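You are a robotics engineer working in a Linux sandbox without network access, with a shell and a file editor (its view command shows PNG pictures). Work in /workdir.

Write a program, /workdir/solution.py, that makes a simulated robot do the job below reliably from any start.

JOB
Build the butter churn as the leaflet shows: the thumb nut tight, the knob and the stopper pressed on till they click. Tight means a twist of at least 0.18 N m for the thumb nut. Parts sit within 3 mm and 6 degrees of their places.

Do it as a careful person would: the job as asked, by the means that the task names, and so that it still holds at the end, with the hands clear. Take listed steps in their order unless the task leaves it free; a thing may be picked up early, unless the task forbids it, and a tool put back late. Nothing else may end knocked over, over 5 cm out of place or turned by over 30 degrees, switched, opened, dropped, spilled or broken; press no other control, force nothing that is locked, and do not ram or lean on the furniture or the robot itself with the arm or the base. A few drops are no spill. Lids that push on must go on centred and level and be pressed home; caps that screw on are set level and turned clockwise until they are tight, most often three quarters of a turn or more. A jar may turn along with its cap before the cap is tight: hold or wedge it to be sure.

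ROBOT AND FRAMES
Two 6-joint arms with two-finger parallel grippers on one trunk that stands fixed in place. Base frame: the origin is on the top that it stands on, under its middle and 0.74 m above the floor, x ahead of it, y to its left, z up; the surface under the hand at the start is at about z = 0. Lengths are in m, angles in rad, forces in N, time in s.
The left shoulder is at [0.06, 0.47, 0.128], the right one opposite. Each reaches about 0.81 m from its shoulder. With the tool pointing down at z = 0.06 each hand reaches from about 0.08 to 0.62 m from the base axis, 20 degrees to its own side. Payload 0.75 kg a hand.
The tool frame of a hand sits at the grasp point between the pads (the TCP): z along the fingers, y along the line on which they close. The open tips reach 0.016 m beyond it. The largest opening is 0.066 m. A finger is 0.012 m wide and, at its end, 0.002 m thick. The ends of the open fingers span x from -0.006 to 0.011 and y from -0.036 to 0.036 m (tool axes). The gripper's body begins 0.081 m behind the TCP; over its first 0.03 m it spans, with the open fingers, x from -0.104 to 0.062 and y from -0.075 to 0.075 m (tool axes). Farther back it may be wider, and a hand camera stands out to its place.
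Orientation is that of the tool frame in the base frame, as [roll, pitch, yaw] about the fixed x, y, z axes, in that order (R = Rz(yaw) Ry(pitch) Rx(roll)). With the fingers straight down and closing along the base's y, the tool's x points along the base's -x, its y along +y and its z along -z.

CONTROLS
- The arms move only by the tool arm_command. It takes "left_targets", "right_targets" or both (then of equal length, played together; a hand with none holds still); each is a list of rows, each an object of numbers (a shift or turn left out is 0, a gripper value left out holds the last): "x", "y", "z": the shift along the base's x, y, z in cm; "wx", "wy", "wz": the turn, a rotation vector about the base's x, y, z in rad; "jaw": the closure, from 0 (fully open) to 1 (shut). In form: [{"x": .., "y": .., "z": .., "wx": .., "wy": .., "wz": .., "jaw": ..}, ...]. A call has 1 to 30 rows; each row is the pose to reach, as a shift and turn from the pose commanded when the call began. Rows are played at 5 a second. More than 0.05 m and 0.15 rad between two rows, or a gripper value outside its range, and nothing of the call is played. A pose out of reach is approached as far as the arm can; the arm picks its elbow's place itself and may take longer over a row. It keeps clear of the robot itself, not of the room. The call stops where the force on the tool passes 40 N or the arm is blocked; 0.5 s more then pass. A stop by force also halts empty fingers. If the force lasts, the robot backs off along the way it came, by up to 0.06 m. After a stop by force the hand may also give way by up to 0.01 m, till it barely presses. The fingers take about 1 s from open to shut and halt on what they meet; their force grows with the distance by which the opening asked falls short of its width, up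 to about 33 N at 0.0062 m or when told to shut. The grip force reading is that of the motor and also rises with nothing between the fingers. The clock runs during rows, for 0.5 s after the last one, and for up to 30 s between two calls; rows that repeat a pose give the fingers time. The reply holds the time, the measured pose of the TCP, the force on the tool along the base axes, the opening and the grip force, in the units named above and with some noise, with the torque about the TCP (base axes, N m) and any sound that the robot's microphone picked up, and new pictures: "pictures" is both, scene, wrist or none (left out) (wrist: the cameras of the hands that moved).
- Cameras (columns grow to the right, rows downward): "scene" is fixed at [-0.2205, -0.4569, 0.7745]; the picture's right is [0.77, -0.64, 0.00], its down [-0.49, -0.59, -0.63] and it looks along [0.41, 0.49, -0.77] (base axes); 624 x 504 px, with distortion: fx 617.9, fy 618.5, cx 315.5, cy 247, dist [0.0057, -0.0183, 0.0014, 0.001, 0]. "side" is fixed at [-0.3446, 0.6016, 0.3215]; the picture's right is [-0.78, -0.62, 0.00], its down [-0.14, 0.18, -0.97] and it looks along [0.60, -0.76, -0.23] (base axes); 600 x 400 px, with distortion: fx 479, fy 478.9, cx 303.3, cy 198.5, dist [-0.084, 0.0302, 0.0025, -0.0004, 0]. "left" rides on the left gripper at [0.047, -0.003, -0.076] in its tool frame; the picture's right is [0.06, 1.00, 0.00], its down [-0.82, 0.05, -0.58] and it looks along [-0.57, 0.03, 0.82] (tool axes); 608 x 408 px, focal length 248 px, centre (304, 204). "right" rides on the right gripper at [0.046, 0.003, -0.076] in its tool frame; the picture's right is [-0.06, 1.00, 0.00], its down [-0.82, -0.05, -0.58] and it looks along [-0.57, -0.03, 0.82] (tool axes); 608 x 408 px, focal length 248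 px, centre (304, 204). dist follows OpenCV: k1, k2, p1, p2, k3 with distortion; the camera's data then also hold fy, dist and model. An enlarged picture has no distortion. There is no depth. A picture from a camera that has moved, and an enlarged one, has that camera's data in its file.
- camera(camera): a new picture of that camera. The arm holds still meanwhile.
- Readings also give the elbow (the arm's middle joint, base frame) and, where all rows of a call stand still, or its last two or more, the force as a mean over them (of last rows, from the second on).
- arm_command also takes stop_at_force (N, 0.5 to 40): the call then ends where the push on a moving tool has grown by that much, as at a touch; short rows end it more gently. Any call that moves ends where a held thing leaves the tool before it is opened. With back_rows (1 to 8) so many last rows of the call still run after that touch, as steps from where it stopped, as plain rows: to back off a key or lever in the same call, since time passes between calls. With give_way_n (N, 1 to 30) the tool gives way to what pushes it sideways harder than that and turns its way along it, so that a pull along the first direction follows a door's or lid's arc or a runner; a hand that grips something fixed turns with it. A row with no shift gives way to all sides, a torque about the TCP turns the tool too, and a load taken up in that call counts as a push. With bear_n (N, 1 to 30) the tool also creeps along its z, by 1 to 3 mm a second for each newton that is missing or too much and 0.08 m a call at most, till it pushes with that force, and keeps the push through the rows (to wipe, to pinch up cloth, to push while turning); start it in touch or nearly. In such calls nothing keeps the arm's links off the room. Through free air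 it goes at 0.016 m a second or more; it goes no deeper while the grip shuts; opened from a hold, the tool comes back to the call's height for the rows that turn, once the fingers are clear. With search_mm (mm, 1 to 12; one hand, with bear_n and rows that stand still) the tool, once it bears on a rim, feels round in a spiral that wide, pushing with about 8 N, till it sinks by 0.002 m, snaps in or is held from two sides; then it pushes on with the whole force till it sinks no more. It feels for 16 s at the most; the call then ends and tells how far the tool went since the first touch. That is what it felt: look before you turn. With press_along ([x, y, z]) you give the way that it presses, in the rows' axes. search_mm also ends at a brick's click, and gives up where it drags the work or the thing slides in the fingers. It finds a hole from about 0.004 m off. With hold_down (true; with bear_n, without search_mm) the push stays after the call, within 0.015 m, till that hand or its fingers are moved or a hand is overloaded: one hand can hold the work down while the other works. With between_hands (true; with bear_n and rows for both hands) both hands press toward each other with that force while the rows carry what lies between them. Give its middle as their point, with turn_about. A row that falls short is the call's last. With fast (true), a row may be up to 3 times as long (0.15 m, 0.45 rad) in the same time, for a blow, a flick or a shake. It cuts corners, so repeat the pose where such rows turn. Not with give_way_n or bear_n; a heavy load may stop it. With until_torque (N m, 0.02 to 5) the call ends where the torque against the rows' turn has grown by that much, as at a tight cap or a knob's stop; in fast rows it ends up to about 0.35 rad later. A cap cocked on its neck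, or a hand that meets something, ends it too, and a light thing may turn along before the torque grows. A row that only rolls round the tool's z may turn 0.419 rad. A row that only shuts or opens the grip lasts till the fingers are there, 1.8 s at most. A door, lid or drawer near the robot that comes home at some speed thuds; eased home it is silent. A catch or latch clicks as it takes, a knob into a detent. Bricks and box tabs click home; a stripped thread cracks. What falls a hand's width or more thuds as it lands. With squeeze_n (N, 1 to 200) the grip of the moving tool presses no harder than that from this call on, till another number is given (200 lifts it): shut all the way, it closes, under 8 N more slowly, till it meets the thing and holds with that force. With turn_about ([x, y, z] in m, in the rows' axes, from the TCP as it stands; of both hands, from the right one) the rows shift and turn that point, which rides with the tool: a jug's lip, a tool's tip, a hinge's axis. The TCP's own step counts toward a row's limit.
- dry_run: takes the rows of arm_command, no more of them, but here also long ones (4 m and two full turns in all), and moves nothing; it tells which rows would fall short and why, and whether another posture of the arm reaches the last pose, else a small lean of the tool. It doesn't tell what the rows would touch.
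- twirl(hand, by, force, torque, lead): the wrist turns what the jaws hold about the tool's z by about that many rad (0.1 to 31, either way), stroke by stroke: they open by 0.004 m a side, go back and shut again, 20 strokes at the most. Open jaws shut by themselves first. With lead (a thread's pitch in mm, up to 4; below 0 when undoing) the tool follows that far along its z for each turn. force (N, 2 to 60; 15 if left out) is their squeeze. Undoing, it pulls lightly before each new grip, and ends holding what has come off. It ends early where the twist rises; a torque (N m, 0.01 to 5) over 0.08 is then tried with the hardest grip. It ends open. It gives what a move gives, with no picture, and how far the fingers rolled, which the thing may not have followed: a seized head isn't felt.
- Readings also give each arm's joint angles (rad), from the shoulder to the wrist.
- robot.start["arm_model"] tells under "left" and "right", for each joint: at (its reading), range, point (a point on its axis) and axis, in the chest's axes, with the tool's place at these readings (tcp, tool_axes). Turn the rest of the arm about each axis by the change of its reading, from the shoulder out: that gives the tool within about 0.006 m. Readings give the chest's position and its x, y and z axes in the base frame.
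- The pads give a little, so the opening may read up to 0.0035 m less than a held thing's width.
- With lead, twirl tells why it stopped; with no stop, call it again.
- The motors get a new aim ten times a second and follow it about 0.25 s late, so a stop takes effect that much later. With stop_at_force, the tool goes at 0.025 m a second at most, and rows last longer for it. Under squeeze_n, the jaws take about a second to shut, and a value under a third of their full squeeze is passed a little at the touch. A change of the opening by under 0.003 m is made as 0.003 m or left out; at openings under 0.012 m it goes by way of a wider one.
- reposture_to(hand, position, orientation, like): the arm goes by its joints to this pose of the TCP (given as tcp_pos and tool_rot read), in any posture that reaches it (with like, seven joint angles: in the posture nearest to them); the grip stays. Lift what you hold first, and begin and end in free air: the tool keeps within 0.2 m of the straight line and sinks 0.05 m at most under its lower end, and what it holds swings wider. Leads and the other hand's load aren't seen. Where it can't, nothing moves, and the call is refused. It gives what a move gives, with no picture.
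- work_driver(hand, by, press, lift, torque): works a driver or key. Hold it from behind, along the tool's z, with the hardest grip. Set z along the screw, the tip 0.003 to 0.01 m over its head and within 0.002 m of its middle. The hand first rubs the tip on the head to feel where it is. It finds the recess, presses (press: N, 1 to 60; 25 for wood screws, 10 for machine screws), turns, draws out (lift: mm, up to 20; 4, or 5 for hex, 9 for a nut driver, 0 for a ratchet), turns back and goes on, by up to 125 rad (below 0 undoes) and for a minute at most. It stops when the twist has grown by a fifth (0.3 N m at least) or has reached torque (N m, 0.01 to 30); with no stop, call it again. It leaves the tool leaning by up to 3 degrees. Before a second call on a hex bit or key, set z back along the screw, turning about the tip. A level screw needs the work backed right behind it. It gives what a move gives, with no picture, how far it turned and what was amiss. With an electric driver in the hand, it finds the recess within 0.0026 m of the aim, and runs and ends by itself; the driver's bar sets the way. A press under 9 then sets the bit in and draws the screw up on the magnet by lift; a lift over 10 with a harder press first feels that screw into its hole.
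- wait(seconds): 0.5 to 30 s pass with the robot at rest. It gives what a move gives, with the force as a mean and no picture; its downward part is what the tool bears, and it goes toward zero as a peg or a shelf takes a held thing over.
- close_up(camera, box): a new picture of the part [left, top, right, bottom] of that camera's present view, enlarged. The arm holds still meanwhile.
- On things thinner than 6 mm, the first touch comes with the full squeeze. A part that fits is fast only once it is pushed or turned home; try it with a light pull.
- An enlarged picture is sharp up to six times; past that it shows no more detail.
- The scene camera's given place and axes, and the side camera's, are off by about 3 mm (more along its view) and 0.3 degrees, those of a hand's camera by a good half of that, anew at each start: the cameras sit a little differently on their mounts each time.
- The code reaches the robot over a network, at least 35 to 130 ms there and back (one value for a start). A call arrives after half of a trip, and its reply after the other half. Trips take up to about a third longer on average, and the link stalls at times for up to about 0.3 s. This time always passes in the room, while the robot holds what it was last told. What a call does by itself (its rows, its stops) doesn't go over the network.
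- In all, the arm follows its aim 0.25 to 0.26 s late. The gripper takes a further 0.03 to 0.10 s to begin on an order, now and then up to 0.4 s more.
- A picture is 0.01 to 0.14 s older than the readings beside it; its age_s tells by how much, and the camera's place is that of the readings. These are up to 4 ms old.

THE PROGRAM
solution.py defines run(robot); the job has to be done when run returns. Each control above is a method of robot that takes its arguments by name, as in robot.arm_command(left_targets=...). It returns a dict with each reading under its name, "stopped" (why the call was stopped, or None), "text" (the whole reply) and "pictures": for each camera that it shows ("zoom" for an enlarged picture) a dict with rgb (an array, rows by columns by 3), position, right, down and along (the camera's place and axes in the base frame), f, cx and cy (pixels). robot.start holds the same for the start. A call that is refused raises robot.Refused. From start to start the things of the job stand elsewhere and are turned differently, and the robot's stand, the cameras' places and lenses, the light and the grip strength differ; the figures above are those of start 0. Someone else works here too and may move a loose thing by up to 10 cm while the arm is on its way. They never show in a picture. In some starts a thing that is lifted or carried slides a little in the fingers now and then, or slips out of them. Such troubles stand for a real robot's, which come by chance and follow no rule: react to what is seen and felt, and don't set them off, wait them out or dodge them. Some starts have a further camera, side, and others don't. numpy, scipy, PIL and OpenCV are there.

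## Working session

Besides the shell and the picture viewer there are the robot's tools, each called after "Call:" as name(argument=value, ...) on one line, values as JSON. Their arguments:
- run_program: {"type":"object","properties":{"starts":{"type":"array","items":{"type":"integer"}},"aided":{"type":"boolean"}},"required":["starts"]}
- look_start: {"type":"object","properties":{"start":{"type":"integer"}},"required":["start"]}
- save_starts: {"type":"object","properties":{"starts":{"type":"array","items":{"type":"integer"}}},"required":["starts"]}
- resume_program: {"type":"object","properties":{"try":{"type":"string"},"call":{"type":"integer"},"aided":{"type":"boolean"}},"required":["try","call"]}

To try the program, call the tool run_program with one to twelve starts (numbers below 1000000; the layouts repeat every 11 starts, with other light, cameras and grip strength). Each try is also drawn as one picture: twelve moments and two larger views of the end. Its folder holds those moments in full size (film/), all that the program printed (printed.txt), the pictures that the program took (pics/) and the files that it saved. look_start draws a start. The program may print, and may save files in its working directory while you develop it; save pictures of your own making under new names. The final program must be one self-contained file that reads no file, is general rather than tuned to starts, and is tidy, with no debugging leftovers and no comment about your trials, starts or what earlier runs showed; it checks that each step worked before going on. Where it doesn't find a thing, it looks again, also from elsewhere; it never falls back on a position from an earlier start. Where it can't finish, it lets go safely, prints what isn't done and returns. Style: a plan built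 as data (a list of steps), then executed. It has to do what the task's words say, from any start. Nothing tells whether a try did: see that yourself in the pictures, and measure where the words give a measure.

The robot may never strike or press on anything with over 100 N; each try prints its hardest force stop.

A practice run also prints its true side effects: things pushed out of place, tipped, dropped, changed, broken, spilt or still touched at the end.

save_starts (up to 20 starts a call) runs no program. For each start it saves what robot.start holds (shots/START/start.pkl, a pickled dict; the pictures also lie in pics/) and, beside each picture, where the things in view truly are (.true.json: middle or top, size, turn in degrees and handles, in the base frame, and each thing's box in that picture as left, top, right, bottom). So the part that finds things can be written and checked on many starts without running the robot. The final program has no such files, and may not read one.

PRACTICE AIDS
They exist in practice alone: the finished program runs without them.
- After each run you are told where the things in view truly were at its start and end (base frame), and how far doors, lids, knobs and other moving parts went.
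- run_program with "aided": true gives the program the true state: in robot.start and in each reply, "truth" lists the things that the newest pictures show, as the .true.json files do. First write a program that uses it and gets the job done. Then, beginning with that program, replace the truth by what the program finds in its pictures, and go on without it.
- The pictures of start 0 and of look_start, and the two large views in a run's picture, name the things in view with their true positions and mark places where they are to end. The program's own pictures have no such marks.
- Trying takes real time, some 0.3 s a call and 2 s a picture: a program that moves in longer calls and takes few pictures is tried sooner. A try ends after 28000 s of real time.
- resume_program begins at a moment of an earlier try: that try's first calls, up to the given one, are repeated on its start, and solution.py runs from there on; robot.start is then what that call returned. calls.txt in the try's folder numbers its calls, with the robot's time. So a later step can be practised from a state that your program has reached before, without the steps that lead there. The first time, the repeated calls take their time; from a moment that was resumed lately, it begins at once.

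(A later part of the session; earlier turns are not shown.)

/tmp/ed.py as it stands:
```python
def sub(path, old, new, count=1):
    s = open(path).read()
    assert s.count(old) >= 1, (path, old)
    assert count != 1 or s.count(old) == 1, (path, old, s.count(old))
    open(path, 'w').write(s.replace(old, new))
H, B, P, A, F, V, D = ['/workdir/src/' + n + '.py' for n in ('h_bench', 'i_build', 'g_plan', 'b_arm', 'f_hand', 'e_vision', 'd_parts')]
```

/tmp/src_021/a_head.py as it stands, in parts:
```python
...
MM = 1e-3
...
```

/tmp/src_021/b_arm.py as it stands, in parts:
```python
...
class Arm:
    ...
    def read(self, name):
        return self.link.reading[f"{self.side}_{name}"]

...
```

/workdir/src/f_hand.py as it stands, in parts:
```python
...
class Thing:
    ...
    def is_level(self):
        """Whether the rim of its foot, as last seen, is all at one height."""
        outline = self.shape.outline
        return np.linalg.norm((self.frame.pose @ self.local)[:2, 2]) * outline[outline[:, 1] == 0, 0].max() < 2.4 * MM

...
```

```bash
cd /workdir && python3 - <<'EOF'
exec(open('/tmp/ed.py').read())
sub(F,'''        outline = self.shape.outline
        return np.linalg.norm((self.frame.pose @ self.local)[:2, 2]) * outline[outline[:, 1] == 0, 0].max() < 2.4 * MM''','''        radii, heights = self.shape.outline.T
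        return np.linalg.norm((self.frame.pose @ self.local)[:2, 2]) * radii[heights == heights.min()].max() < 2.4 * MM''')
EOF
./mk.sh "" && (python3 mock.py 0 1 2 3 4 5 > /tmp/m1.txt 2>&1 & python3 mock.py 6 7 8 9 10 > /tmp/m2.txt 2>&1; wait; cat /tmp/m1.txt /tmp/m2.txt); cat src/c_shapes.py
```

```text
2002 solution.py
0 12: drag yaw 90 shaft 29/0/0>-0|lower d 28/18/0>60|spacer -60/18/0>1|upper d 28/18/0>60|lid -32/20/0>75 h15|bush -0/18/0>1|stopper 20/18/0>37|crank -71/18/5>-40 h-60|washer -0/18/0>1|nut -40/0/0>0|knob -0/18/0>1|clock 378 pics 133 cpu 11
1 12: drag yaw 90 shaft -28/0/0>0|lower d 34/18/0>60|spacer -60/18/0>-2|upper d 34/18/0>60|lid -36/20/0>80 h30|bush 0/18/0>-2|stopper 20/18/0>31|crank -68/18/9>-40 h-60|washer 0/18/0>-2|nut -40/0/0>0|knob 0/18/0>-2|clock 377 pics 133 cpu 10
2 12: shaft -30/0/0>0|lower d 25/18/0>60|spacer -60/18/0>0|upper d 25/18/0>60|lid -45/20/0>80 h30|bush -0/18/0>0|stopper 20/18/0>40|crank -80/18/5>-50 h-60|washer -0/18/0>0|nut -40/0/0>0|knob -20/18/0>-5|clock 368 pics 132 cpu 9
3 12: drag yaw 90 shaft 25/0/0>-0|lower d 29/18/0>60|spacer -60/18/0>5|upper d 29/18/0>60|lid -41/20/0>80 h30|bush 0/18/0>5|stopper 0/18/0>31|crank -75/18/9>-40 h-60|washer 0/18/0>5|nut 40/0/0>0|knob 0/18/0>5|clock 376 pics 133 cpu 9
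4 12: shaft 28/0/0>0|lower d 31/18/0>60|spacer -60/18/0>2|upper d -29/12/0>60|lid -39/20/0>80 h30|bush -0/18/0>2|stopper 0/18/0>29|crank -72/18/9>-40 h-60|washer -0/18/0>2|nut -40/0/0>0|knob -20/18/0>-3|clock 355 pics 130 cpu 10
5 12: shaft 28/0/0>-0|lower d 30/18/0>60|spacer -80/18/0>-3|upper d -30/12/0>60|lid -40/20/0>80 h30|bush -0/18/0>2|stopper 20/18/0>35|crank -82/18/5>-50 h-60|washer -0/18/0>2|nut -40/0/0>0|knob -20/18/0>-3|clock 362 pics 130 cpu 10
6 12: shaft -29/0/0>0|lower d 31/18/0>60|spacer -60/18/0>-1|upper d -29/18/0>60|lid -39/20/0>80 h30|bush 0/18/0>-1|stopper 0/18/0>29|crank -69/18/9>-40 h-60|washer -0/18/0>-1|nut -40/0/0>0|knob -20/18/0>-6|clock 355 pics 129 cpu 10
7 12: shaft 27/0/0>0|lower d 30/18/0>60|spacer -60/18/0>3|upper d 30/12/0>60|lid -40/20/0>80 h30|bush 0/18/0>3|stopper 0/18/0>45|crank -73/18/5>-40 h-60|washer 0/18/0>3|nut -40/0/0>-0|knob -20/18/0>-2|clock 357 pics 130 cpu 10
8 12: drag yaw 90 shaft 28/0/0>0|lower d -30/18/0>60|spacer -60/18/0>2|upper d -30/18/0>60|lid -30/20/0>75 h15|bush -0/18/0>2|stopper 0/18/0>30|crank -72/18/9>-40 h-60|washer -0/18/0>2|nut -40/0/0>0|knob -20/18/0>-3|clock 379 pics 133 cpu 10
9 12: shaft -28/0/0>0|lower d 28/18/0>60|spacer -60/18/0>-2|upper d -32/18/0>60|lid -42/20/0>80 h30|bush 0/18/0>-2|stopper 0/18/0>32|crank -68/18/9>-40 h-60|washer 0/18/0>-2|nut -40/0/0>0|knob -20/18/0>-7|clock 368 pics 131 cpu 9
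10 12: drag yaw 90 shaft -29/0/0>0|lower d 29/18/0>60|spacer -60/18/0>-1|upper d 29/18/0>60|lid -41/20/0>80 h30|bush 0/18/0>-1|stopper -0/18/0>46|crank -69/18/5>-40 h-60|washer 0/18/0>-1|nut -40/0/0>0|knob -40/18/0>4|clock 376 pics 133 cpu 10


# ---------------------------------------------------------------- shapes (in mm, foot at z = 0)

def hexagon(across_flats, first=30):
    angles = (np.arange(6) * 60 + first) * DEG
    return np.stack([np.cos(angles), np.sin(angles)], 1) * across_flats / np.sqrt(3)


def bar(start, end, width, angle=0.0):
    corners = np.array([[start, -width / 2], [end, -width / 2], [end, width / 2], [start, width / 2]])
    return corners @ turn(UP * angle)[:2, :2].T


def disc(radius, x=0.0, y=0.0):
    angles = np.arange(24) * 15 * DEG
    return np.stack([x + radius * np.cos(angles), y + radius * np.sin(angles)], 1)


class Shape:
    """A turned body, given by its outline in (radius, height), with upright prisms added and cut out.
    face holds the height and the radii of the circles by which it is best picked out from above; colour its
    ranges of hue, saturation and value; period the angle after which it repeats, if it isn't round."""

    GRID = 0.1 * MM

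    def __init__(self, outline, face, colour=None, prisms=(), holes=(), period=None):
        self.outline = np.array(outline, float) * MM
        self.prisms = [(np.array(p) * MM, low * MM, high * MM) for p, low, high in prisms]
        self.holes = [(np.array(p) * MM, low * MM, high * MM) for p, low, high in holes]
        self.face, self.face_radii = UP * face[0] * MM, np.array(face[1:]) * MM
        self.colour, self.period = colour, period
        self.height = max([self.outline[:, 1].max()] + [high for _, _, high in self.prisms])
        self.radius = max([self.outline[:, 0].max()] + [np.linalg.norm(p, axis=1).max() for p, _, _ in self.prisms])
        section = np.zeros((int(self.height / self.GRID) + 8, int(self.radius / self.GRID) + 8), np.uint8)
        cv2.fillPoly(section, [np.round(self.outline / self.GRID + [0, 3]).astype(np.int32)], 1)
        self.section = cv2.erode(section, np.ones((5, 5), np.uint8)).astype(bool)
        self.spacing = float(np.clip(self.radius / 22, 0.5 * MM, 2 * MM))
        self.creases = self.find_creases()

    @staticmethod
    def stroke(start, end, spacing):
        count = max(1, round(np.linalg.norm(end - start) / spacing))
        shares = (np.arange(count)[:, None] + 0.5) / count
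        return np.hstack([start + shares * (end - start), np.tile(unit(end - start), (count, 1))])

    def find_creases(self):
        """Points and directions along all the sharp edges."""
        runs = unit(np.roll(self.outline, -1, 0) - self.outline)
        edges = []
        for (radius, z), out, back in zip(self.outline, runs, np.roll(runs, 1, 0)):
            if radius > 0 and back[0] * out[1] - back[1] * out[0] > np.sin(10 * DEG):
                angles = np.linspace(0, 2 * np.pi, max(48, int(2 * np.pi * radius / self.spacing)), endpoint=False)
                c, s = np.cos(angles), np.sin(angles)
                edges.append(np.stack([radius * c, radius * s, z + 0 * c, -s, c, 0 * c], 1))
        for corners, low, high in self.prisms + self.holes:
            for a, b in zip(corners, np.roll(corners, -1, 0)):
                edges += [self.stroke(np.r_[a, z], np.r_[b, z], min(self.spacing, 0.7 * MM)) for z in (low, high)]
                if len(corners) <= 6:
                    edges.append(self.stroke(np.r_[a, low], np.r_[a, high], max(self.spacing, (high - low) / 30)))
        edges = np.vstack(edges)
        return edges[~self.contains(edges[:, :3])]

    def contours(self, eye):
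        """Points and directions along the lines where the turned body curves out of sight."""
        edges = [np.zeros((0, 6))]
        for a, b in zip(self.outline, np.roll(self.outline, -1, 0)):
            outward, upward = unit(np.array([b[1] - a[1], a[0] - b[0]]))
            if outward < 0.3:
                continue
            cosine = (outward * a[0] - upward * (eye[2] - a[1])) / (outward * np.hypot(*eye[:2]) + 1e-12)
            if abs(cosine) < 1:
                for angle in np.arctan2(eye[1], eye[0]) + np.array([-1, 1]) * np.arccos(cosine):
                    ends = [np.array([r * np.cos(angle), r * np.sin(angle), z]) for r, z in (a, b)]
                    edges.append(self.stroke(*ends, self.spacing / max(0.3, np.hypot(*unit(eye)[:2]))))
        return np.vstack(edges)

    @staticmethod
    def in_prism(points, corners, low, high, margin):
        sides = np.roll(corners, -1, 0) - corners
        normals = unit(np.stack([sides[:, 1], -sides[:, 0]], 1))
        inside = (points[:, 2] > low - margin) & (points[:, 2] < high + margin)
        inside[inside] = (points[inside, :2] @ normals.T < (corners * normals).sum(1) + margin).all(1)
        return inside

    def contains(self, points):
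        radii = np.hypot(points[:, 0], points[:, 1])
        near = (radii < self.radius) & (points[:, 2] > 0) & (points[:, 2] < self.height)
        points = points[near]
        inside = self.section[(points[:, 2] / self.GRID + 3.5).astype(int), (radii[near] / self.GRID + 0.5).astype(int)]
        for prism in self.prisms:
            inside |= self.in_prism(points, *prism, -0.15 * MM)
        for hole in self.holes:
            inside &= ~self.in_prism(points, *hole, 0.15 * MM)
        near[near] = inside
        return near

    def hides(self, points, eye):
        """Which of the points this body hides from the eye, both in its own frame."""
        rays = unit(eye - points)
        rise = np.where(np.abs(rays[:, 2]) < 0.05, 0.05, rays[:, 2])
        ends = np.sort((np.array([0, self.height]) - points[:, 2:]) / rise[:, None], 1)
        closest = -(points[:, :2] * rays[:, :2]).sum(1) / ((rays[:, :2] ** 2).sum(1) + 1e-9)
        chord = self.radius / (np.hypot(rays[:, 0], rays[:, 1]) + 1e-9)
        first = np.maximum(np.maximum(ends[:, 0], closest - chord), 0)
        last = np.maximum(np.minimum(ends[:, 1], closest + chord), first)
        depths = first[:, None] + (last - first)[:, None] * np.linspace(0.02, 1, 70) ** 1.6
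        probes = points[:, None] + depths[..., None] * rays[:, None]
        return self.contains(probes.reshape(-1, 3)).reshape(len(points), -1).any(1)

    def edges(self, eye):
        edges = np.vstack([self.creases, self.contours(eye)])
        return edges[~self.hides(edges[:, :3], eye)]

    def likeness(self, rgb):
        """Which of these colours could be this body's."""
        hue, saturation, value = np.moveaxis(cv2.cvtColor(np.float32(rgb) / 255, cv2.COLOR_RGB2HSV), -1, 0)
        if self.colour is None:
            return np.ones_like(hue)
        (first, last), (palest, fullest), (darkest, brightest) = self.colour
        return np.float32(((hue - first) % 360 <= last - first) & (saturation >= palest) & (saturation <= fullest)
                          & (value >= darkest) & (value <= brightest))
```

```bash
cd /workdir && rm -rf /tmp/src_022 && cp -r src /tmp/src_022
```

```text
(no output)
```

Call:
run_program(starts=[400,401,402,403,404,405,406,407,408,409,410,411], aided=true)

```text
start 400: the program ran to its end; ended at 1146 s after 720 calls; force stops 0; side effects: none; picture: runs/022_start400/film.png
truly, at the start (base frame, m): churn pot middle [0.196, -0.047, 0.058], turned -100.0 degrees; churn shaft middle [0.256, -0.321, 0.081], turned -92.0 degrees; wooden dasher middle [0.257, 0.241, 0.016], turned -89.0 degrees; blue spacer middle [0.26, -0.211, 0.011], turned -92.0 degrees; wooden dasher middle [0.246, 0.144, 0.016], turned -89.0 degrees; churn lid middle [0.12, 0.215, 0.018], turned -89.0 degrees; white bush middle [0.203, -0.264, 0.014], turned -92.0 degrees; red crank middle [0.077, -0.255, 0.016], turned -92.0 degrees; steel washer middle [0.134, -0.323, 0.016], turned -92.0 degrees; green stopper middle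 [0.157, 0.119, 0.016], turned -89.0 degrees; thumb nut middle [0.139, -0.257, 0.012], turned -92.0 degrees; black knob middle [0.146, -0.2, 0.021], turned -92.0 degrees; churn leaflet middle [0.48, -0.058, 0.133], turned -88.0 degrees; dasher tray middle [0.176, 0.191, 0.007], turned -89.0 degrees; shaft tray middle [0.168, -0.263, 0.011], turned -92.0 degrees
truly, at the end (base frame, m): churn pot middle [0.194, -0.05, 0.058], turned -101.0 degrees; churn shaft middle [0.195, -0.051, 0.097], turned -109.0 degrees; wooden dasher middle [0.195, -0.05, 0.055], turned -48.0 degrees; blue spacer middle [0.195, -0.05, 0.074], turned -22.0 degrees; wooden dasher middle [0.195, -0.051, 0.093], turned 11.0 degrees; churn lid middle [0.195, -0.051, 0.122], turned 17.0 degrees; white bush middle [0.196, -0.051, 0.134], turned -140.0 degrees; red crank middle [0.217, -0.067, 0.156], turned -37.0 degrees; green stopper middle [0.229, -0.041, 0.126], turned -52.0 degrees; thumb nut middle [0.197, -0.052, 0.167], turned 99.0 degrees; black knob middle [0.241, -0.085, 0.17], turned -79.0 degrees; shaft tray middle [0.168, -0.263, 0.011], turned -92.0 degrees; dasher tray middle [0.176, 0.191, 0.007], turned -89.0 degrees; napkin middle [0.315, 0.443, 0.02], its own corners [[0.324, 0.457, 0.001], [0.218, 0.387, 0.003], [0.215, 0.483, 0.008], [0.319, 0.418, 0.054]], 19% lying open; churn leaflet middle [0.48, -0.058, 0.133], turned -88.0 degrees
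end #720 t 1145.8

start 401: the program ran to its end; ended at 1100 s after 685 calls; force stops 0; side effects: none; picture: runs/022_start401/film.png
truly, at the start (base frame, m): churn pot middle [0.202, -0.045, 0.058], turned -81.0 degrees; churn shaft middle [0.275, -0.311, 0.081], turned -92.0 degrees; wooden dasher middle [0.255, 0.23, 0.016], turned -90.0 degrees; blue spacer middle [0.28, -0.201, 0.011], turned -92.0 degrees; wooden dasher middle [0.243, 0.134, 0.016], turned -90.0 degrees; churn lid middle [0.118, 0.207, 0.018], turned -90.0 degrees; white bush middle [0.223, -0.254, 0.014], turned -92.0 degrees; red crank middle [0.096, -0.245, 0.016], turned -92.0 degrees; steel washer middle [0.153, -0.314, 0.016], turned -92.0 degrees; green stopper middle [0.153, 0.11, 0.016], turned -90.0 degrees; thumb nut middle [0.158, -0.247, 0.012], turned -92.0 degrees; black knob middle [0.165, -0.19, 0.021], turned -92.0 degrees; churn leaflet middle [0.453, -0.022, 0.133], turned -93.0 degrees; dasher tray middle [0.173, 0.182, 0.007], turned -90.0 degrees; shaft tray middle [0.188, -0.253, 0.011], turned -92.0 degrees
truly, at the end (base frame, m): churn pot middle [0.201, -0.044, 0.058], turned -82.0 degrees; churn shaft middle [0.202, -0.044, 0.097], turned -50.0 degrees; wooden dasher middle [0.201, -0.044, 0.055], turned -50.0 degrees; wooden dasher middle [0.202, -0.044, 0.093], turned -110.0 degrees; churn lid middle [0.202, -0.044, 0.122], turned 30.0 degrees; white bush middle [0.203, -0.045, 0.134], turned -80.0 degrees; red crank middle [0.224, -0.061, 0.156], turned -38.0 degrees; green stopper middle [0.232, -0.027, 0.126], turned -47.0 degrees; thumb nut middle [0.204, -0.045, 0.167], turned -172.0 degrees; black knob middle [0.247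, -0.079, 0.17], turned -77.0 degrees; shaft tray middle [0.188, -0.253, 0.011], turned -92.0 degrees; dasher tray middle [0.173, 0.182, 0.007], turned -90.0 degrees; napkin middle [0.315, 0.443, 0.02], its own corners [[0.324, 0.457, 0.001], [0.218, 0.387, 0.003], [0.215, 0.483, 0.008], [0.319, 0.418, 0.054]], 19% lying open; churn leaflet middle [0.453, -0.022, 0.133], turned -93.0 degrees
end #685 t 1099.7

start 402: the program ran to its end; ended at 1145 s after 729 calls; force stops 0; side effects: none; picture: runs/022_start402/film.png
truly, at the start (base frame, m): churn pot middle [0.195, -0.045, 0.058], turned -70.0 degrees; churn shaft middle [0.26, -0.314, 0.081], turned -89.0 degrees; wooden dasher middle [0.242, 0.242, 0.016], turned -89.0 degrees; blue spacer middle [0.257, -0.204, 0.011], turned -89.0 degrees; wooden dasher middle [0.232, 0.145, 0.016], turned -89.0 degrees; churn lid middle [0.106, 0.216, 0.018], turned -89.0 degrees; white bush middle [0.204, -0.261, 0.014], turned -89.0 degrees; red crank middle [0.077, -0.26, 0.016], turned -89.0 degrees; steel washer middle [0.138, -0.324, 0.016], turned -89.0 degrees; green stopper middle [0.142, 0.12, 0.016], turned -89.0 degrees; thumb nut middle [0.139, -0.257, 0.012], turned -89.0 degrees; black knob middle [0.142, -0.2, 0.021], turned -89.0 degrees; napkin middle [0.315, 0.443, 0.02], its own corners [[0.324, 0.457, 0.001], [0.218, 0.387, 0.003], [0.215, 0.483, 0.008], [0.319, 0.418, 0.054]], 19% lying open; shaft tray middle [0.169, -0.262, 0.011], turned -89.0 degrees; churn leaflet middle [0.464, -0.069, 0.133], turned -99.0 degrees; dasher tray middle [0.161, 0.192, 0.007], turned -89.0 degrees
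truly, at the end (base frame, m): churn pot middle [0.19, -0.056, 0.058], turned -75.0 degrees; churn shaft middle [0.191, -0.057, 0.097], turned -116.0 degrees; wooden dasher middle [0.19, -0.057, 0.055], turned -53.0 degrees; blue spacer middle [0.19, -0.057, 0.074], turned -16.0 degrees; wooden dasher middle [0.19, -0.057, 0.093], turned 8.0 degrees; churn lid middle [0.191, -0.057, 0.122], turned 38.0 degrees; white bush middle [0.191, -0.058, 0.134], turned -115.0 degrees; red crank middle [0.21, -0.076, 0.156], turned -43.0 degrees; steel washer middle [0.191, -0.059, 0.158], turned -73.0 degrees; green stopper middle [0.218, -0.035, 0.126], turned -62.0 degrees; thumb nut middle [0.192, -0.059, 0.167], turned 159.0 degrees; black knob middle [0.232, -0.097, 0.17], turned -82.0 degrees; shaft tray middle [0.169, -0.261, 0.011], turned -89.0 degrees; dasher tray middle [0.161, 0.192, 0.007], turned -89.0 degrees; napkin middle [0.315, 0.443, 0.02], its own corners [[0.324, 0.457, 0.001], [0.218, 0.387, 0.003], [0.215, 0.483, 0.008], [0.319, 0.418, 0.054]], 19% lying open; churn leaflet middle [0.464, -0.069, 0.133], turned -99.0 degrees
end #729 t 1145.4

start 403: the program ran to its end; ended at 1074 s after 660 calls; force stops 0; side effects: none; picture: runs/022_start403/film.png
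truly, at the start (base frame, m): churn pot middle [0.202, -0.053, 0.058], turned -84.0 degrees; churn shaft middle [0.257, -0.328, 0.081], turned -93.0 degrees; wooden dasher middle [0.255, 0.23, 0.016], turned -90.0 degrees; blue spacer middle [0.262, -0.218, 0.011], turned -93.0 degrees; wooden dasher middle [0.243, 0.134, 0.016], turned -90.0 degrees; churn lid middle [0.118, 0.207, 0.018], turned -90.0 degrees; white bush middle [0.205, -0.27, 0.014], turned -93.0 degrees; red crank middle [0.078, -0.26, 0.016], turned -93.0 degrees; steel washer middle [0.135, -0.329, 0.016], turned -93.0 degrees; green stopper middle [0.153, 0.11, 0.016], turned -90.0 degrees; thumb nut middle [0.14, -0.262, 0.012], turned -93.0 degrees; black knob middle [0.148, -0.205, 0.021], turned -93.0 degrees; napkin middle [0.315, 0.443, 0.02], its own corners [[0.324, 0.457, 0.001], [0.218, 0.387, 0.003], [0.215, 0.483, 0.008], [0.319, 0.418, 0.054]], 19% lying open; shaft tray middle [0.17, -0.269, 0.011], turned -93.0 degrees; churn leaflet middle [0.457, -0.077, 0.133], turned -90.0 degrees; dasher tray middle [0.173, 0.182, 0.007], turned -90.0 degrees
truly, at the end (base frame, m): churn pot middle [0.216, -0.061, 0.058], turned -80.0 degrees; churn shaft middle [0.218, -0.061, 0.097], turned -113.0 degrees; wooden dasher middle [0.217, -0.061, 0.055], turned -53.0 degrees; blue spacer middle [0.217, -0.061, 0.074], turned -18.0 degrees; wooden dasher middle [0.218, -0.061, 0.093], turned 9.0 degrees; churn lid middle [0.218, -0.061, 0.122], turned 33.0 degrees; white bush middle [0.218, -0.061, 0.134], turned -107.0 degrees; red crank middle [0.239, -0.079, 0.156], turned -41.0 degrees; steel washer middle [0.219, -0.062, 0.158], turned -87.0 degrees; green stopper middle [0.247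, -0.042, 0.126], turned -43.0 degrees; thumb nut middle [0.219, -0.062, 0.167], turned -166.0 degrees; black knob middle [0.261, -0.098, 0.17], turned -83.0 degrees; shaft tray middle [0.169, -0.269, 0.011], turned -93.0 degrees; dasher tray middle [0.173, 0.182, 0.007], turned -90.0 degrees; napkin middle [0.315, 0.443, 0.02], its own corners [[0.324, 0.457, 0.001], [0.218, 0.387, 0.003], [0.215, 0.483, 0.008], [0.319, 0.418, 0.054]], 19% lying open; churn leaflet middle [0.457, -0.077, 0.133], turned -90.0 degrees
SLIDE right [186. -42. 116.] [17.  0.  0.]
end #660 t 1073.7

start 404: the program ran to its end; ended at 1004 s after 644 calls; force stops 0; side effects: none; picture: runs/022_start404/film.png
truly, at the start (base frame, m): churn pot middle [0.17, -0.037, 0.058], turned -115.0 degrees; churn shaft middle [0.262, -0.311, 0.081], turned -92.0 degrees; wooden dasher middle [0.238, 0.238, 0.016], turned -90.0 degrees; blue spacer middle [0.265, -0.201, 0.011], turned -92.0 degrees; wooden dasher middle [0.226, 0.142, 0.016], turned -90.0 degrees; churn lid middle [0.101, 0.215, 0.018], turned -90.0 degrees; white bush middle [0.208, -0.255, 0.014], turned -92.0 degrees; red crank middle [0.082, -0.246, 0.016], turned -92.0 degrees; steel washer middle [0.139, -0.315, 0.016], turned -92.0 degrees; green stopper middle [0.136, 0.118, 0.016], turned -90.0 degrees; thumb nut middle [0.144, -0.248, 0.012], turned -92.0 degrees; black knob middle [0.15, -0.191, 0.021], turned -92.0 degrees; napkin middle [0.315, 0.443, 0.02], its own corners [[0.324, 0.457, 0.001], [0.218, 0.387, 0.003], [0.215, 0.483, 0.008], [0.319, 0.418, 0.054]], 19% lying open; shaft tray middle [0.173, -0.254, 0.011], turned -92.0 degrees; churn leaflet middle [0.451, -0.037, 0.133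], turned -84.0 degrees
truly, at the end (base frame, m): churn pot middle [0.202, -0.04, 0.058], turned -114.0 degrees; churn shaft middle [0.203, -0.041, 0.097], turned -49.0 degrees; wooden dasher middle [0.202, -0.04, 0.055], turned -48.0 degrees; blue spacer middle [0.203, -0.041, 0.074], turned -9.0 degrees; wooden dasher middle [0.203, -0.04, 0.093], turned -49.0 degrees; churn lid middle [0.203, -0.041, 0.122], turned 15.0 degrees; white bush middle [0.204, -0.041, 0.134], turned -109.0 degrees; red crank middle [0.225, -0.057, 0.156], turned -36.0 degrees; green stopper middle [0.237, -0.032, 0.126], turned -71.0 degrees; thumb nut middle [0.205, -0.042, 0.167], turned -173.0 degrees; black knob middle [0.249, -0.074, 0.17], turned -83.0 degrees; shaft tray middle [0.173, -0.254, 0.011], turned -92.0 degrees; dasher tray middle [0.156, 0.19, 0.007], turned -90.0 degrees; napkin middle [0.315, 0.443, 0.02], its own corners [[0.324, 0.457, 0.001], [0.218, 0.387, 0.003], [0.215, 0.483, 0.008], [0.319, 0.418, 0.054]], 19% lying open; churn leaflet middle [0.451, -0.037, 0.133], turned -84.0 degrees; spice box middle [0.306, 0.397, -0.165], turned -90.0 degrees
SLIDE right [165. -34. 116.] [38.  0.  0.]
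end #644 t 1004.0

start 405: the program ran to its end; ended at 1036 s after 679 calls; force stops 0; side effects: none; picture: runs/022_start405/film.png
truly, at the start (base frame, m): churn pot middle [0.198, -0.051, 0.058], turned -91.0 degrees; churn shaft middle [0.263, -0.306, 0.081], turned -88.0 degrees; wooden dasher middle [0.256, 0.233, 0.016], turned -92.0 degrees; blue spacer middle [0.26, -0.196, 0.011], turned -88.0 degrees; wooden dasher middle [0.24, 0.137, 0.016], turned -92.0 degrees; churn lid middle [0.118, 0.215, 0.018], turned -92.0 degrees; white bush middle [0.206, -0.252, 0.014], turned -88.0 degrees; red crank middle [0.079, -0.252, 0.016], turned -88.0 degrees; steel washer middle [0.141, -0.316, 0.016], turned -88.0 degrees; green stopper middle [0.149, 0.117, 0.016], turned -92.0 degrees; thumb nut middle [0.141, -0.249, 0.012], turned -88.0 degrees; black knob middle [0.145, -0.192, 0.021], turned -88.0 degrees; churn leaflet middle [0.484, -0.052, 0.133], turned -95.0 degrees; dasher tray middle [0.172, 0.188, 0.007], turned -92.0 degrees; shaft tray middle [0.171, -0.253, 0.011], turned -88.0 degrees
truly, at the end (base frame, m): churn pot middle [0.195, -0.051, 0.058], turned -93.0 degrees; churn shaft middle [0.195, -0.052, 0.097], turned -52.0 degrees; wooden dasher middle [0.195, -0.052, 0.055], turned -52.0 degrees; wooden dasher middle [0.195, -0.052, 0.093], turned 8.0 degrees; churn lid middle [0.195, -0.052, 0.122], turned 16.0 degrees; white bush middle [0.195, -0.053, 0.134], turned -122.0 degrees; red crank middle [0.216, -0.07, 0.156], turned -40.0 degrees; steel washer middle [0.196, -0.053, 0.158], turned -70.0 degrees; green stopper middle [0.229, -0.043, 0.126], turned -46.0 degrees; thumb nut middle [0.196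, -0.053, 0.167], turned -134.0 degrees; black knob middle [0.239, -0.089, 0.171], turned -79.0 degrees; shaft tray middle [0.171, -0.254, 0.011], turned -89.0 degrees; dasher tray middle [0.172, 0.188, 0.007], turned -92.0 degrees; napkin middle [0.315, 0.443, 0.02], its own corners [[0.324, 0.457, 0.001], [0.218, 0.387, 0.003], [0.215, 0.483, 0.008], [0.319, 0.418, 0.054]], 19% lying open; churn leaflet middle [0.484, -0.052, 0.133], turned -95.0 degrees; spice box middle [0.306, 0.397, -0.165], turned -90.0 degrees
end #679 t 1036.2

start 406: the program ran to its end; ended at 1135 s after 692 calls; force stops 0; side effects: none; picture: runs/022_start406/film.png
truly, at the start (base frame, m): churn pot middle [0.185, -0.053, 0.058], turned -92.0 degrees; churn shaft middle [0.273, -0.304, 0.081], turned -89.0 degrees; wooden dasher middle [0.248, 0.23, 0.016], turned -91.0 degrees; blue spacer middle [0.271, -0.194, 0.011], turned -89.0 degrees; wooden dasher middle [0.234, 0.134, 0.016], turned -91.0 degrees; churn lid middle [0.11, 0.21, 0.018], turned -91.0 degrees; white bush middle [0.217, -0.25, 0.014], turned -89.0 degrees; red crank middle [0.089, -0.248, 0.016], turned -89.0 degrees; steel washer middle [0.151, -0.313, 0.016], turned -89.0 degrees; green stopper middle [0.143, 0.112, 0.016], turned -91.0 degrees; thumb nut middle [0.151, -0.246, 0.012], turned -89.0 degrees; black knob middle [0.155, -0.189, 0.021], turned -89.0 degrees; napkin middle [0.315, 0.443, 0.02], its own corners [[0.324, 0.457, 0.001], [0.218, 0.387, 0.003], [0.215, 0.483, 0.008], [0.319, 0.418, 0.054]], 19% lying open; shaft tray middle [0.182, -0.25, 0.011], turned -89.0 degrees
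truly, at the end (base frame, m): churn pot middle [0.194, -0.053, 0.058], turned -93.0 degrees; churn shaft middle [0.196, -0.053, 0.097], turned -53.0 degrees; wooden dasher middle [0.195, -0.053, 0.055], turned -53.0 degrees; blue spacer middle [0.195, -0.053, 0.074], turned -14.0 degrees; wooden dasher middle [0.196, -0.053, 0.093], turned -53.0 degrees; churn lid middle [0.196, -0.053, 0.122], turned 12.0 degrees; white bush middle [0.196, -0.054, 0.134], turned -112.0 degrees; red crank middle [0.217, -0.071, 0.156], turned -40.0 degrees; steel washer middle [0.197, -0.054, 0.158], turned -69.0 degrees; green stopper middle [0.23, -0.046, 0.126], turned -49.0 degrees; thumb nut middle [0.198, -0.054, 0.167], turned -141.0 degrees; black knob middle [0.24, -0.09, 0.17], turned -50.0 degrees; shaft tray middle [0.181, -0.25, 0.011], turned -89.0 degrees; dasher tray middle [0.165, 0.184, 0.007], turned -91.0 degrees; napkin middle [0.315, 0.443, 0.02], its own corners [[0.324, 0.457, 0.001], [0.218, 0.387, 0.003], [0.215, 0.483, 0.008], [0.319, 0.418, 0.054]], 19% lying open; churn leaflet middle [0.453, -0.044, 0.133], turned -94.0 degrees
SLIDE right [189. -57. 116.] [14.  0.  0.]
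end #692 t 1135.4

start 407: the program ran to its end; ended at 1100 s after 692 calls; force stops 0; side effects: none; picture: runs/022_start407/film.png
truly, at the start (base frame, m): churn pot middle [0.19, -0.031, 0.058], turned -92.0 degrees; churn shaft middle [0.261, -0.317, 0.081], turned -91.0 degrees; wooden dasher middle [0.243, 0.229, 0.016], turned -92.0 degrees; blue spacer middle [0.263, -0.207, 0.011], turned -91.0 degrees; wooden dasher middle [0.227, 0.133, 0.016], turned -92.0 degrees; churn lid middle [0.105, 0.211, 0.018], turned -92.0 degrees; white bush middle [0.207, -0.261, 0.014], turned -91.0 degrees; red crank middle [0.08, -0.255, 0.016], turned -91.0 degrees; steel washer middle [0.139, -0.322, 0.016], turned -91.0 degrees; green stopper middle [0.136, 0.113, 0.016], turned -92.0 degrees; thumb nut middle [0.142, -0.255, 0.012], turned -91.0 degrees; black knob middle [0.148, -0.198, 0.021], turned -91.0 degrees; napkin middle [0.315, 0.443, 0.02], its own corners [[0.324, 0.457, 0.001], [0.218, 0.387, 0.003], [0.215, 0.483, 0.008], [0.319, 0.418, 0.054]], 19% lying open; shaft tray middle [0.172, -0.261, 0.011], turned -91.0 degrees; churn leaflet middle [0.449, -0.028, 0.133], turned -96.0 degrees
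truly, at the end (base frame, m): churn pot middle [0.194, -0.006, 0.058], turned -100.0 degrees; churn shaft middle [0.194, -0.005, 0.097], turned 16.0 degrees; wooden dasher middle [0.194, -0.006, 0.055], turned 80.0 degrees; wooden dasher middle [0.194, -0.005, 0.093], turned 83.0 degrees; churn lid middle [0.194, -0.005, 0.122], turned 19.0 degrees; white bush middle [0.194, -0.004, 0.134], turned -104.0 degrees; red crank middle [0.194, 0.023, 0.156], turned 89.0 degrees; steel washer middle [0.194, -0.003, 0.158], turned 53.0 degrees; green stopper middle [0.227, 0.007, 0.126], turned -96.0 degrees; thumb nut middle [0.194, -0.003, 0.167], turned -39.0 degrees; black knob middle [0.195, 0.052, 0.17], turned -123.0 degrees; shaft tray middle [0.172, -0.261, 0.011], turned -91.0 degrees; dasher tray middle [0.159, 0.184, 0.007], turned -92.0 degrees; napkin middle [0.315, 0.443, 0.02], its own corners [[0.324, 0.457, 0.001], [0.218, 0.387, 0.003], [0.215, 0.483, 0.008], [0.319, 0.418, 0.054]], 19% lying open; churn leaflet middle [0.449, -0.028, 0.133], turned -96.0 degrees
SLIDE right [186. -29. 116.] [17.  0.  0.]
end #692 t 1099.8

start 408: the program ran to its end; ended at 1048 s after 679 calls; force stops 0; side effects: none; picture: runs/022_start408/film.png
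truly, at the start (base frame, m): churn pot middle [0.19, -0.036, 0.058], turned -80.0 degrees; churn shaft middle [0.26, -0.311, 0.081], turned -88.0 degrees; wooden dasher middle [0.249, 0.24, 0.016], turned -86.0 degrees; blue spacer middle [0.257, -0.201, 0.011], turned -88.0 degrees; wooden dasher middle [0.243, 0.143, 0.016], turned -86.0 degrees; churn lid middle [0.114, 0.208, 0.018], turned -86.0 degrees; white bush middle [0.204, -0.258, 0.014], turned -88.0 degrees; red crank middle [0.077, -0.257, 0.016], turned -88.0 degrees; steel washer middle [0.139, -0.322, 0.016], turned -88.0 degrees; green stopper middle [0.155, 0.113, 0.016], turned -86.0 degrees; thumb nut middle [0.139, -0.255, 0.012], turned -88.0 degrees; black knob middle [0.142, -0.198, 0.021], turned -88.0 degrees; napkin middle [0.315, 0.443, 0.02], its own corners [[0.324, 0.457, 0.001], [0.218, 0.387, 0.003], [0.215, 0.483, 0.008], [0.319, 0.418, 0.054]], 19% lying open; shaft tray middle [0.169, -0.259, 0.011], turned -88.0 degrees; spice box middle [0.306, 0.397, -0.165], turned -90.0 degrees; letter p tile middle [0.536, 0.469, -0.159], turned -90.0 degrees
truly, at the end (base frame, m): churn pot middle [0.203, -0.036, 0.058], turned -82.0 degrees; churn shaft middle [0.204, -0.037, 0.097], turned -55.0 degrees; wooden dasher middle [0.203, -0.036, 0.055], turned -55.0 degrees; wooden dasher middle [0.204, -0.037, 0.093], turned 5.0 degrees; churn lid middle [0.204, -0.037, 0.122], turned 32.0 degrees; white bush middle [0.205, -0.037, 0.134], turned -140.0 degrees; red crank middle [0.224, -0.055, 0.156], turned -43.0 degrees; green stopper middle [0.234, -0.018, 0.126], turned -71.0 degrees; thumb nut middle [0.205, -0.038, 0.167], turned -158.0 degrees; black knob middle [0.246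, -0.076, 0.17], turned -84.0 degrees; shaft tray middle [0.168, -0.259, 0.011], turned -89.0 degrees; dasher tray middle [0.17, 0.186, 0.007], turned -86.0 degrees; napkin middle [0.315, 0.443, 0.02], its own corners [[0.324, 0.457, 0.001], [0.218, 0.387, 0.003], [0.215, 0.483, 0.008], [0.319, 0.418, 0.054]], 19% lying open; churn leaflet middle [0.474, -0.049, 0.133], turned -86.0 degrees; spice box middle [0.306, 0.397, -0.165], turned -90.0 degrees
SLIDE right [184. -35. 116.] [19.  0.  0.]
end #679 t 1047.9

start 409: the program ran to its end; ended at 1099 s after 695 calls; force stops 0; side effects: none; picture: runs/022_start409/film.png
truly, at the start (base frame, m): churn pot middle [0.201, -0.04, 0.058], turned -78.0 degrees; churn shaft middle [0.277, -0.304, 0.081], turned -90.0 degrees; wooden dasher middle [0.253, 0.222, 0.016], turned -95.0 degrees; blue spacer middle [0.277, -0.194, 0.011], turned -90.0 degrees; wooden dasher middle [0.233, 0.128, 0.016], turned -95.0 degrees; churn lid middle [0.115, 0.212, 0.018], turned -95.0 degrees; white bush middle [0.222, -0.249, 0.014], turned -90.0 degrees; red crank middle [0.095, -0.244, 0.016], turned -90.0 degrees; steel washer middle [0.154, -0.311, 0.016], turned -90.0 degrees; green stopper middle [0.141, 0.112, 0.016], turned -95.0 degrees; thumb nut middle [0.157, -0.244, 0.012], turned -90.0 degrees; black knob middle [0.162, -0.187, 0.021], turned -90.0 degrees; churn leaflet middle [0.459, -0.034, 0.133], turned -86.0 degrees; dasher tray middle [0.167, 0.182, 0.007], turned -95.0 degrees; shaft tray middle [0.187, -0.249, 0.011], turned -90.0 degrees
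truly, at the end (base frame, m): churn pot middle [0.2, -0.04, 0.058], turned -78.0 degrees; churn shaft middle [0.201, -0.041, 0.097], turned -50.0 degrees; wooden dasher middle [0.2, -0.041, 0.055], turned -49.0 degrees; wooden dasher middle [0.201, -0.042, 0.093], turned 11.0 degrees; churn lid middle [0.201, -0.041, 0.122], turned 31.0 degrees; white bush middle [0.202, -0.042, 0.134], turned -122.0 degrees; red crank middle [0.223, -0.058, 0.156], turned -37.0 degrees; green stopper middle [0.231, -0.023, 0.126], turned -77.0 degrees; thumb nut middle [0.202, -0.042, 0.167], turned -166.0 degrees; black knob middle [0.246, -0.076, 0.171], turned -77.0 degrees; shaft tray middle [0.186, -0.25, 0.011], turned -91.0 degrees; dasher tray middle [0.167, 0.182, 0.007], turned -95.0 degrees; napkin middle [0.315, 0.443, 0.02], its own corners [[0.324, 0.457, 0.001], [0.218, 0.387, 0.003], [0.215, 0.483, 0.008], [0.319, 0.418, 0.054]], 19% lying open; churn leaflet middle [0.459, -0.034, 0.133], turned -86.0 degrees; spice box middle [0.306, 0.397, -0.165], turned -90.0 degrees
end #695 t 1099.1

start 410: the program ran to its end; ended at 1205 s after 721 calls; force stops 0; side effects: none; picture: runs/022_start410/film.png
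truly, at the start (base frame, m): churn pot middle [0.17, -0.044, 0.058], turned -74.0 degrees; churn shaft middle [0.255, -0.327, 0.081], turned -95.0 degrees; wooden dasher middle [0.243, 0.233, 0.016], turned -91.0 degrees; blue spacer middle [0.265, -0.218, 0.011], turned -95.0 degrees; wooden dasher middle [0.229, 0.137, 0.016], turned -91.0 degrees; churn lid middle [0.105, 0.212, 0.018], turned -91.0 degrees; white bush middle [0.205, -0.268, 0.014], turned -95.0 degrees; red crank middle [0.079, -0.252, 0.016], turned -95.0 degrees; steel washer middle [0.133, -0.323, 0.016], turned -95.0 degrees; green stopper middle [0.139, 0.114, 0.016], turned -91.0 degrees; thumb nut middle [0.141, -0.257, 0.012], turned -95.0 degrees; black knob middle [0.151, -0.2, 0.021], turned -95.0 degrees; napkin middle [0.315, 0.443, 0.02], its own corners [[0.324, 0.457, 0.001], [0.218, 0.387, 0.003], [0.215, 0.483, 0.008], [0.319, 0.418, 0.054]], 19% lying open; shaft tray middle [0.171, -0.264, 0.011], turned -95.0 degrees; spice box middle [0.306, 0.397, -0.165], turned -90.0 degrees; dasher tray middle [0.16, 0.186, 0.007], turned -91.0 degrees
truly, at the end (base frame, m): churn pot middle [0.203, -0.042, 0.058], turned -80.0 degrees; churn shaft middle [0.204, -0.043, 0.097], turned -112.0 degrees; wooden dasher middle [0.203, -0.042, 0.055], turned 8.0 degrees; blue spacer middle [0.204, -0.043, 0.074], turned -26.0 degrees; wooden dasher middle [0.204, -0.043, 0.093], turned -53.0 degrees; churn lid middle [0.204, -0.043, 0.122], turned 25.0 degrees; white bush middle [0.204, -0.044, 0.134], turned -113.0 degrees; red crank middle [0.225, -0.061, 0.156], turned -40.0 degrees; steel washer middle [0.205, -0.044, 0.158], turned -77.0 degrees; green stopper middle [0.236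, -0.028, 0.126], turned -73.0 degrees; thumb nut middle [0.205, -0.045, 0.167], turned 105.0 degrees; black knob middle [0.248, -0.08, 0.17], turned -99.0 degrees; shaft tray middle [0.17, -0.264, 0.011], turned -95.0 degrees; dasher tray middle [0.16, 0.186, 0.007], turned -91.0 degrees; napkin middle [0.315, 0.443, 0.02], its own corners [[0.324, 0.457, 0.001], [0.218, 0.387, 0.003], [0.215, 0.483, 0.008], [0.319, 0.418, 0.054]], 19% lying open; churn leaflet middle [0.481, -0.033, 0.133], turned -83.0 degrees
SLIDE right [165. -39. 116.] [38.  0.  0.]
end #721 t 1204.9

start 411: the program ran to its end; ended at 1052 s after 655 calls; force stops 0; side effects: none; picture: runs/022_start411/film.png
truly, at the start (base frame, m): churn pot middle [0.196, -0.047, 0.058], turned -100.0 degrees; churn shaft middle [0.256, -0.321, 0.081], turned -92.0 degrees; wooden dasher middle [0.257, 0.24, 0.016], turned -89.0 degrees; blue spacer middle [0.26, -0.211, 0.011], turned -92.0 degrees; wooden dasher middle [0.246, 0.144, 0.016], turned -89.0 degrees; churn lid middle [0.12, 0.215, 0.018], turned -89.0 degrees; white bush middle [0.203, -0.264, 0.014], turned -92.0 degrees; red crank middle [0.076, -0.255, 0.016], turned -92.0 degrees; steel washer middle [0.134, -0.323, 0.016], turned -92.0 degrees; green stopper middle [0.157, 0.119, 0.016], turned -89.0 degrees; thumb nut middle [0.138, -0.257, 0.012], turned -92.0 degrees; black knob middle [0.146, -0.2, 0.021], turned -92.0 degrees; napkin middle [0.315, 0.443, 0.02], its own corners [[0.324, 0.457, 0.001], [0.218, 0.387, 0.003], [0.215, 0.483, 0.008], [0.319, 0.418, 0.054]], 19% lying open; shaft tray middle [0.168, -0.263, 0.011], turned -92.0 degrees; churn leaflet middle [0.48, -0.058, 0.133], turned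 -88.0 degrees; dasher tray middle [0.176, 0.191, 0.007], turned -89.0 degrees
truly, at the end (base frame, m): churn pot middle [0.188, -0.046, 0.058], turned -104.0 degrees; churn shaft middle [0.189, -0.047, 0.097], turned -121.0 degrees; wooden dasher middle [0.189, -0.046, 0.055], turned -60.0 degrees; wooden dasher middle [0.189, -0.046, 0.093], turned 0.0 degrees; churn lid middle [0.189, -0.046, 0.122], turned 13.0 degrees; white bush middle [0.19, -0.047, 0.134], turned -122.0 degrees; red crank middle [0.208, -0.066, 0.156], turned -47.0 degrees; green stopper middle [0.224, -0.038, 0.126], turned -75.0 degrees; thumb nut middle [0.191, -0.048, 0.167], turned 42.0 degrees; black knob middle [0.228, -0.088, 0.17], turned -80.0 degrees; shaft tray middle [0.168, -0.263, 0.011], turned -92.0 degrees; dasher tray middle [0.176, 0.191, 0.007], turned -89.0 degrees; napkin middle [0.315, 0.443, 0.02], its own corners [[0.324, 0.457, 0.001], [0.218, 0.387, 0.003], [0.215, 0.483, 0.008], [0.319, 0.418, 0.054]], 19% lying open; churn leaflet middle [0.48, -0.058, 0.133], turned -88.0 degrees
end #655 t 1052.4
```

```bash
cd /workdir; grep -E "==|TWIRL|SOUND|STOP|SETBACK|SLIDE|MISSING|CHECK" runs/022_start407/debug.txt | tail -32 | cut -c1-220; for s in 400 401 402 403 404 405 406 407 408 409 410 411; do echo $s $(grep -c SOUND runs/022_start$s/debug.txt) $(grep SOUND runs/022_start$s/debug.txt | tr -s ' ' | cut -c1-60 | tr '\n' ';'); done; cat tq.py
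```

```text
== lid #212 t 271.4 offsets [ 0.   0.4 -0.1 -2.2 -0.1 -5. ]
CHECK lid [ 1.8 -0.3 -3.6]
== bush #264 t 348.0 offsets [ 0.  -0.1 -0.   0.   0.6 -0.3]
CHECK bush [-1.4  0.6  1.7]
== stopper #312 t 402.6 offsets [ 0.   0.4 -0.2 -2.2  0.  -5. ]
CHECK stopper [ 0.3 -0.3  1. ]
   #361 SOUND snap
== crank #364 t 472.1 offsets [ 0.  -0.2  0.1  0.   0.7 -0.4]
CHECK crank [-0.3 -1.1  1.8]
== washer #415 t 542.3 offsets [ 0.  -0.1 -0.1  0.   0.8 -0.4]
CHECK washer [ 1.2 -0.4  0.3]
== nut #451 t 588.5 offsets [-0.  -0.1 -0.   0.   0.8 -0.5]
TWIRL False yaw -90 h 166.6 z 180.7 L [0.2268, 0.0203, 0.1525] [('nut', [0.203, -0.032, 0.173], -137.0), ('crank', [0.193, -0.056, 0.155], -114.0)]
TWIRL False yaw -90 h 166.5 z 183.1 L [0.2268, 0.02, 0.151] [('nut', [0.203, -0.031, 0.173], 44.0), ('crank', [0.177, -0.026, 0.155], 168.0)]
TWIRL False yaw -90 h 166.3 z 181.0 L [0.2268, 0.0199, 0.1505] [('nut', [0.201, -0.031, 0.173], -134.0), ('crank', [0.201, -0.005, 0.155], 91.0)]
TWIRL False yaw -90 h 165.7 z 181.6 L [0.2269, 0.0199, 0.1498] [('nut', [0.201, -0.03, 0.172], 47.0), ('crank', [0.201, -0.004, 0.156], 91.0)]
TWIRL False yaw -90 h 165.4 z 179.9 L [0.227, 0.0199, 0.1497] [('nut', [0.202, -0.028, 0.172], -134.0), ('crank', [0.201, -0.003, 0.156], 92.0)]
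TWIRL False yaw -89 h 164.8 z 181.2 L [0.227, 0.0199, 0.1496] [('nut', [0.202, -0.028, 0.171], 46.0), ('crank', [0.201, -0.003, 0.156], 92.0)]
TWIRL False yaw -89 h 164.1 z 182.4 L [0.2271, 0.0199, 0.1495] [('nut', [0.201, -0.029, 0.171], -133.0), ('crank', [0.201, -0.003, 0.156], 91.0)]
TWIRL False yaw -89 h 163.7 z 178.9 L [0.2272, 0.0199, 0.1495] [('nut', [0.201, -0.029, 0.17], 48.0), ('crank', [0.201, -0.003, 0.156], 91.0)]
TWIRL False yaw -90 h 163.5 z 182.0 L [0.2271, 0.0199, 0.1495] [('nut', [0.201, -0.028, 0.17], -131.0), ('crank', [0.201, -0.002, 0.156], 92.0)]
TWIRL False yaw -90 h 162.8 z 179.1 L [0.2272, 0.0199, 0.1495] [('nut', [0.201, -0.029, 0.169], 50.0), ('crank', [0.201, -0.003, 0.156], 91.0)]
TWIRL False yaw -90 h 162.5 z 181.0 L [0.2271, 0.0199, 0.1495] [('nut', [0.201, -0.029, 0.169], -131.0), ('crank', [0.201, -0.004, 0.156], 91.0)]
TWIRL False yaw -89 h 161.7 z 177.8 L [0.2271, 0.0199, 0.1495] [('nut', [0.201, -0.029, 0.168], 49.0), ('crank', [0.201, -0.003, 0.156], 91.0)]
TWIRL False yaw -89 h 161.5 z 182.4 L [0.228, 0.0201, 0.1498] [('nut', [0.201, -0.028, 0.168], -131.0), ('crank', [0.201, -0.003, 0.156], 91.0)]
   #617 STOPPED stopped in row 28 (right hand): the held thing left the tool; the commanded pose is now the measured one
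TWIRL True yaw -86 h 160.8 z 198.5 L [0.2286, 0.0201, 0.1493] [('nut', [0.201, -0.029, 0.167], 53.0), ('crank', [0.201, -0.003, 0.156], 91.0)]
   #631 STOPPED stopped in row 3 (right hand): the torque grew by the amount asked; the commanded pose is now the measured one
TWIRL True yaw 62 h 160.9 z 182.2 L [0.2436, 0.1428, 0.1933] [('nut', [0.194, -0.003, 0.167], -39.0), ('crank', [0.195, 0.022, 0.156], 89.0)]
== knob #634 t 1014.8 offsets [-0.  -0.2 -0.   0.   0.8 -0.4]
CHECK knob [-1.9  1.3  0.4]
   #688 SOUND snap
400 2 #407 SOUND snap; #716 SOUND snap;
401 2 #401 SOUND snap; #681 SOUND snap;
402 2 #402 SOUND snap; #725 SOUND snap;
403 2 #378 SOUND snap; #656 SOUND snap;
404 2 #346 SOUND snap; #640 SOUND snap;
405 2 #367 SOUND snap; #675 SOUND snap;
406 2 #389 SOUND snap; #688 SOUND snap;
407 2 #361 SOUND snap; #688 SOUND snap;
408 2 #384 SOUND snap; #675 SOUND snap;
409 2 #369 SOUND snap; #691 SOUND snap;
410 2 #394 SOUND snap; #717 SOUND snap;
411 2 #373 SOUND snap; #651 SOUND snap;
exec(open('dev.py').read())
for a in sys.argv[1:]:
    run,st=map(int,a.split(':')); L=[e for e in log(run,st)['log'] if e['step'] in('nut','knob')]
    rel=None; tot=0; out=[]; want=0; mark=None
    for e in L:
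        r=e['r']; kw=e['kw']
        if e['name']=='arm_command' and 'until_torque' in kw and r.get('stopped'): mark=('T' if 'torque' in r['stopped'] else 'X')+str(kw['until_torque'])
        T={t['name']:t for t in r.get('truth',[])} if e['name'] in('camera','close_up') else {}
        if 'thumb nut' in T and 'red crank' in T and 0.16<T['thumb nut']['centre'][2]<0.1765:
            v=T['thumb nut']['yaw']-T['red crank']['yaw']
            if rel is not None:
                d=(v-rel-60)%360-300; tot+=d
            rel=v
            if mark: out.append(f"{mark} {-tot:.0f} pot {np.round(np.array(T['thumb nut']['centre'][:2])*1e3)}"); mark=None
            elif not out: first=np.round(np.array(T['thumb nut']['centre'][:2])*1e3)
    print(a,first,out[:4])
```

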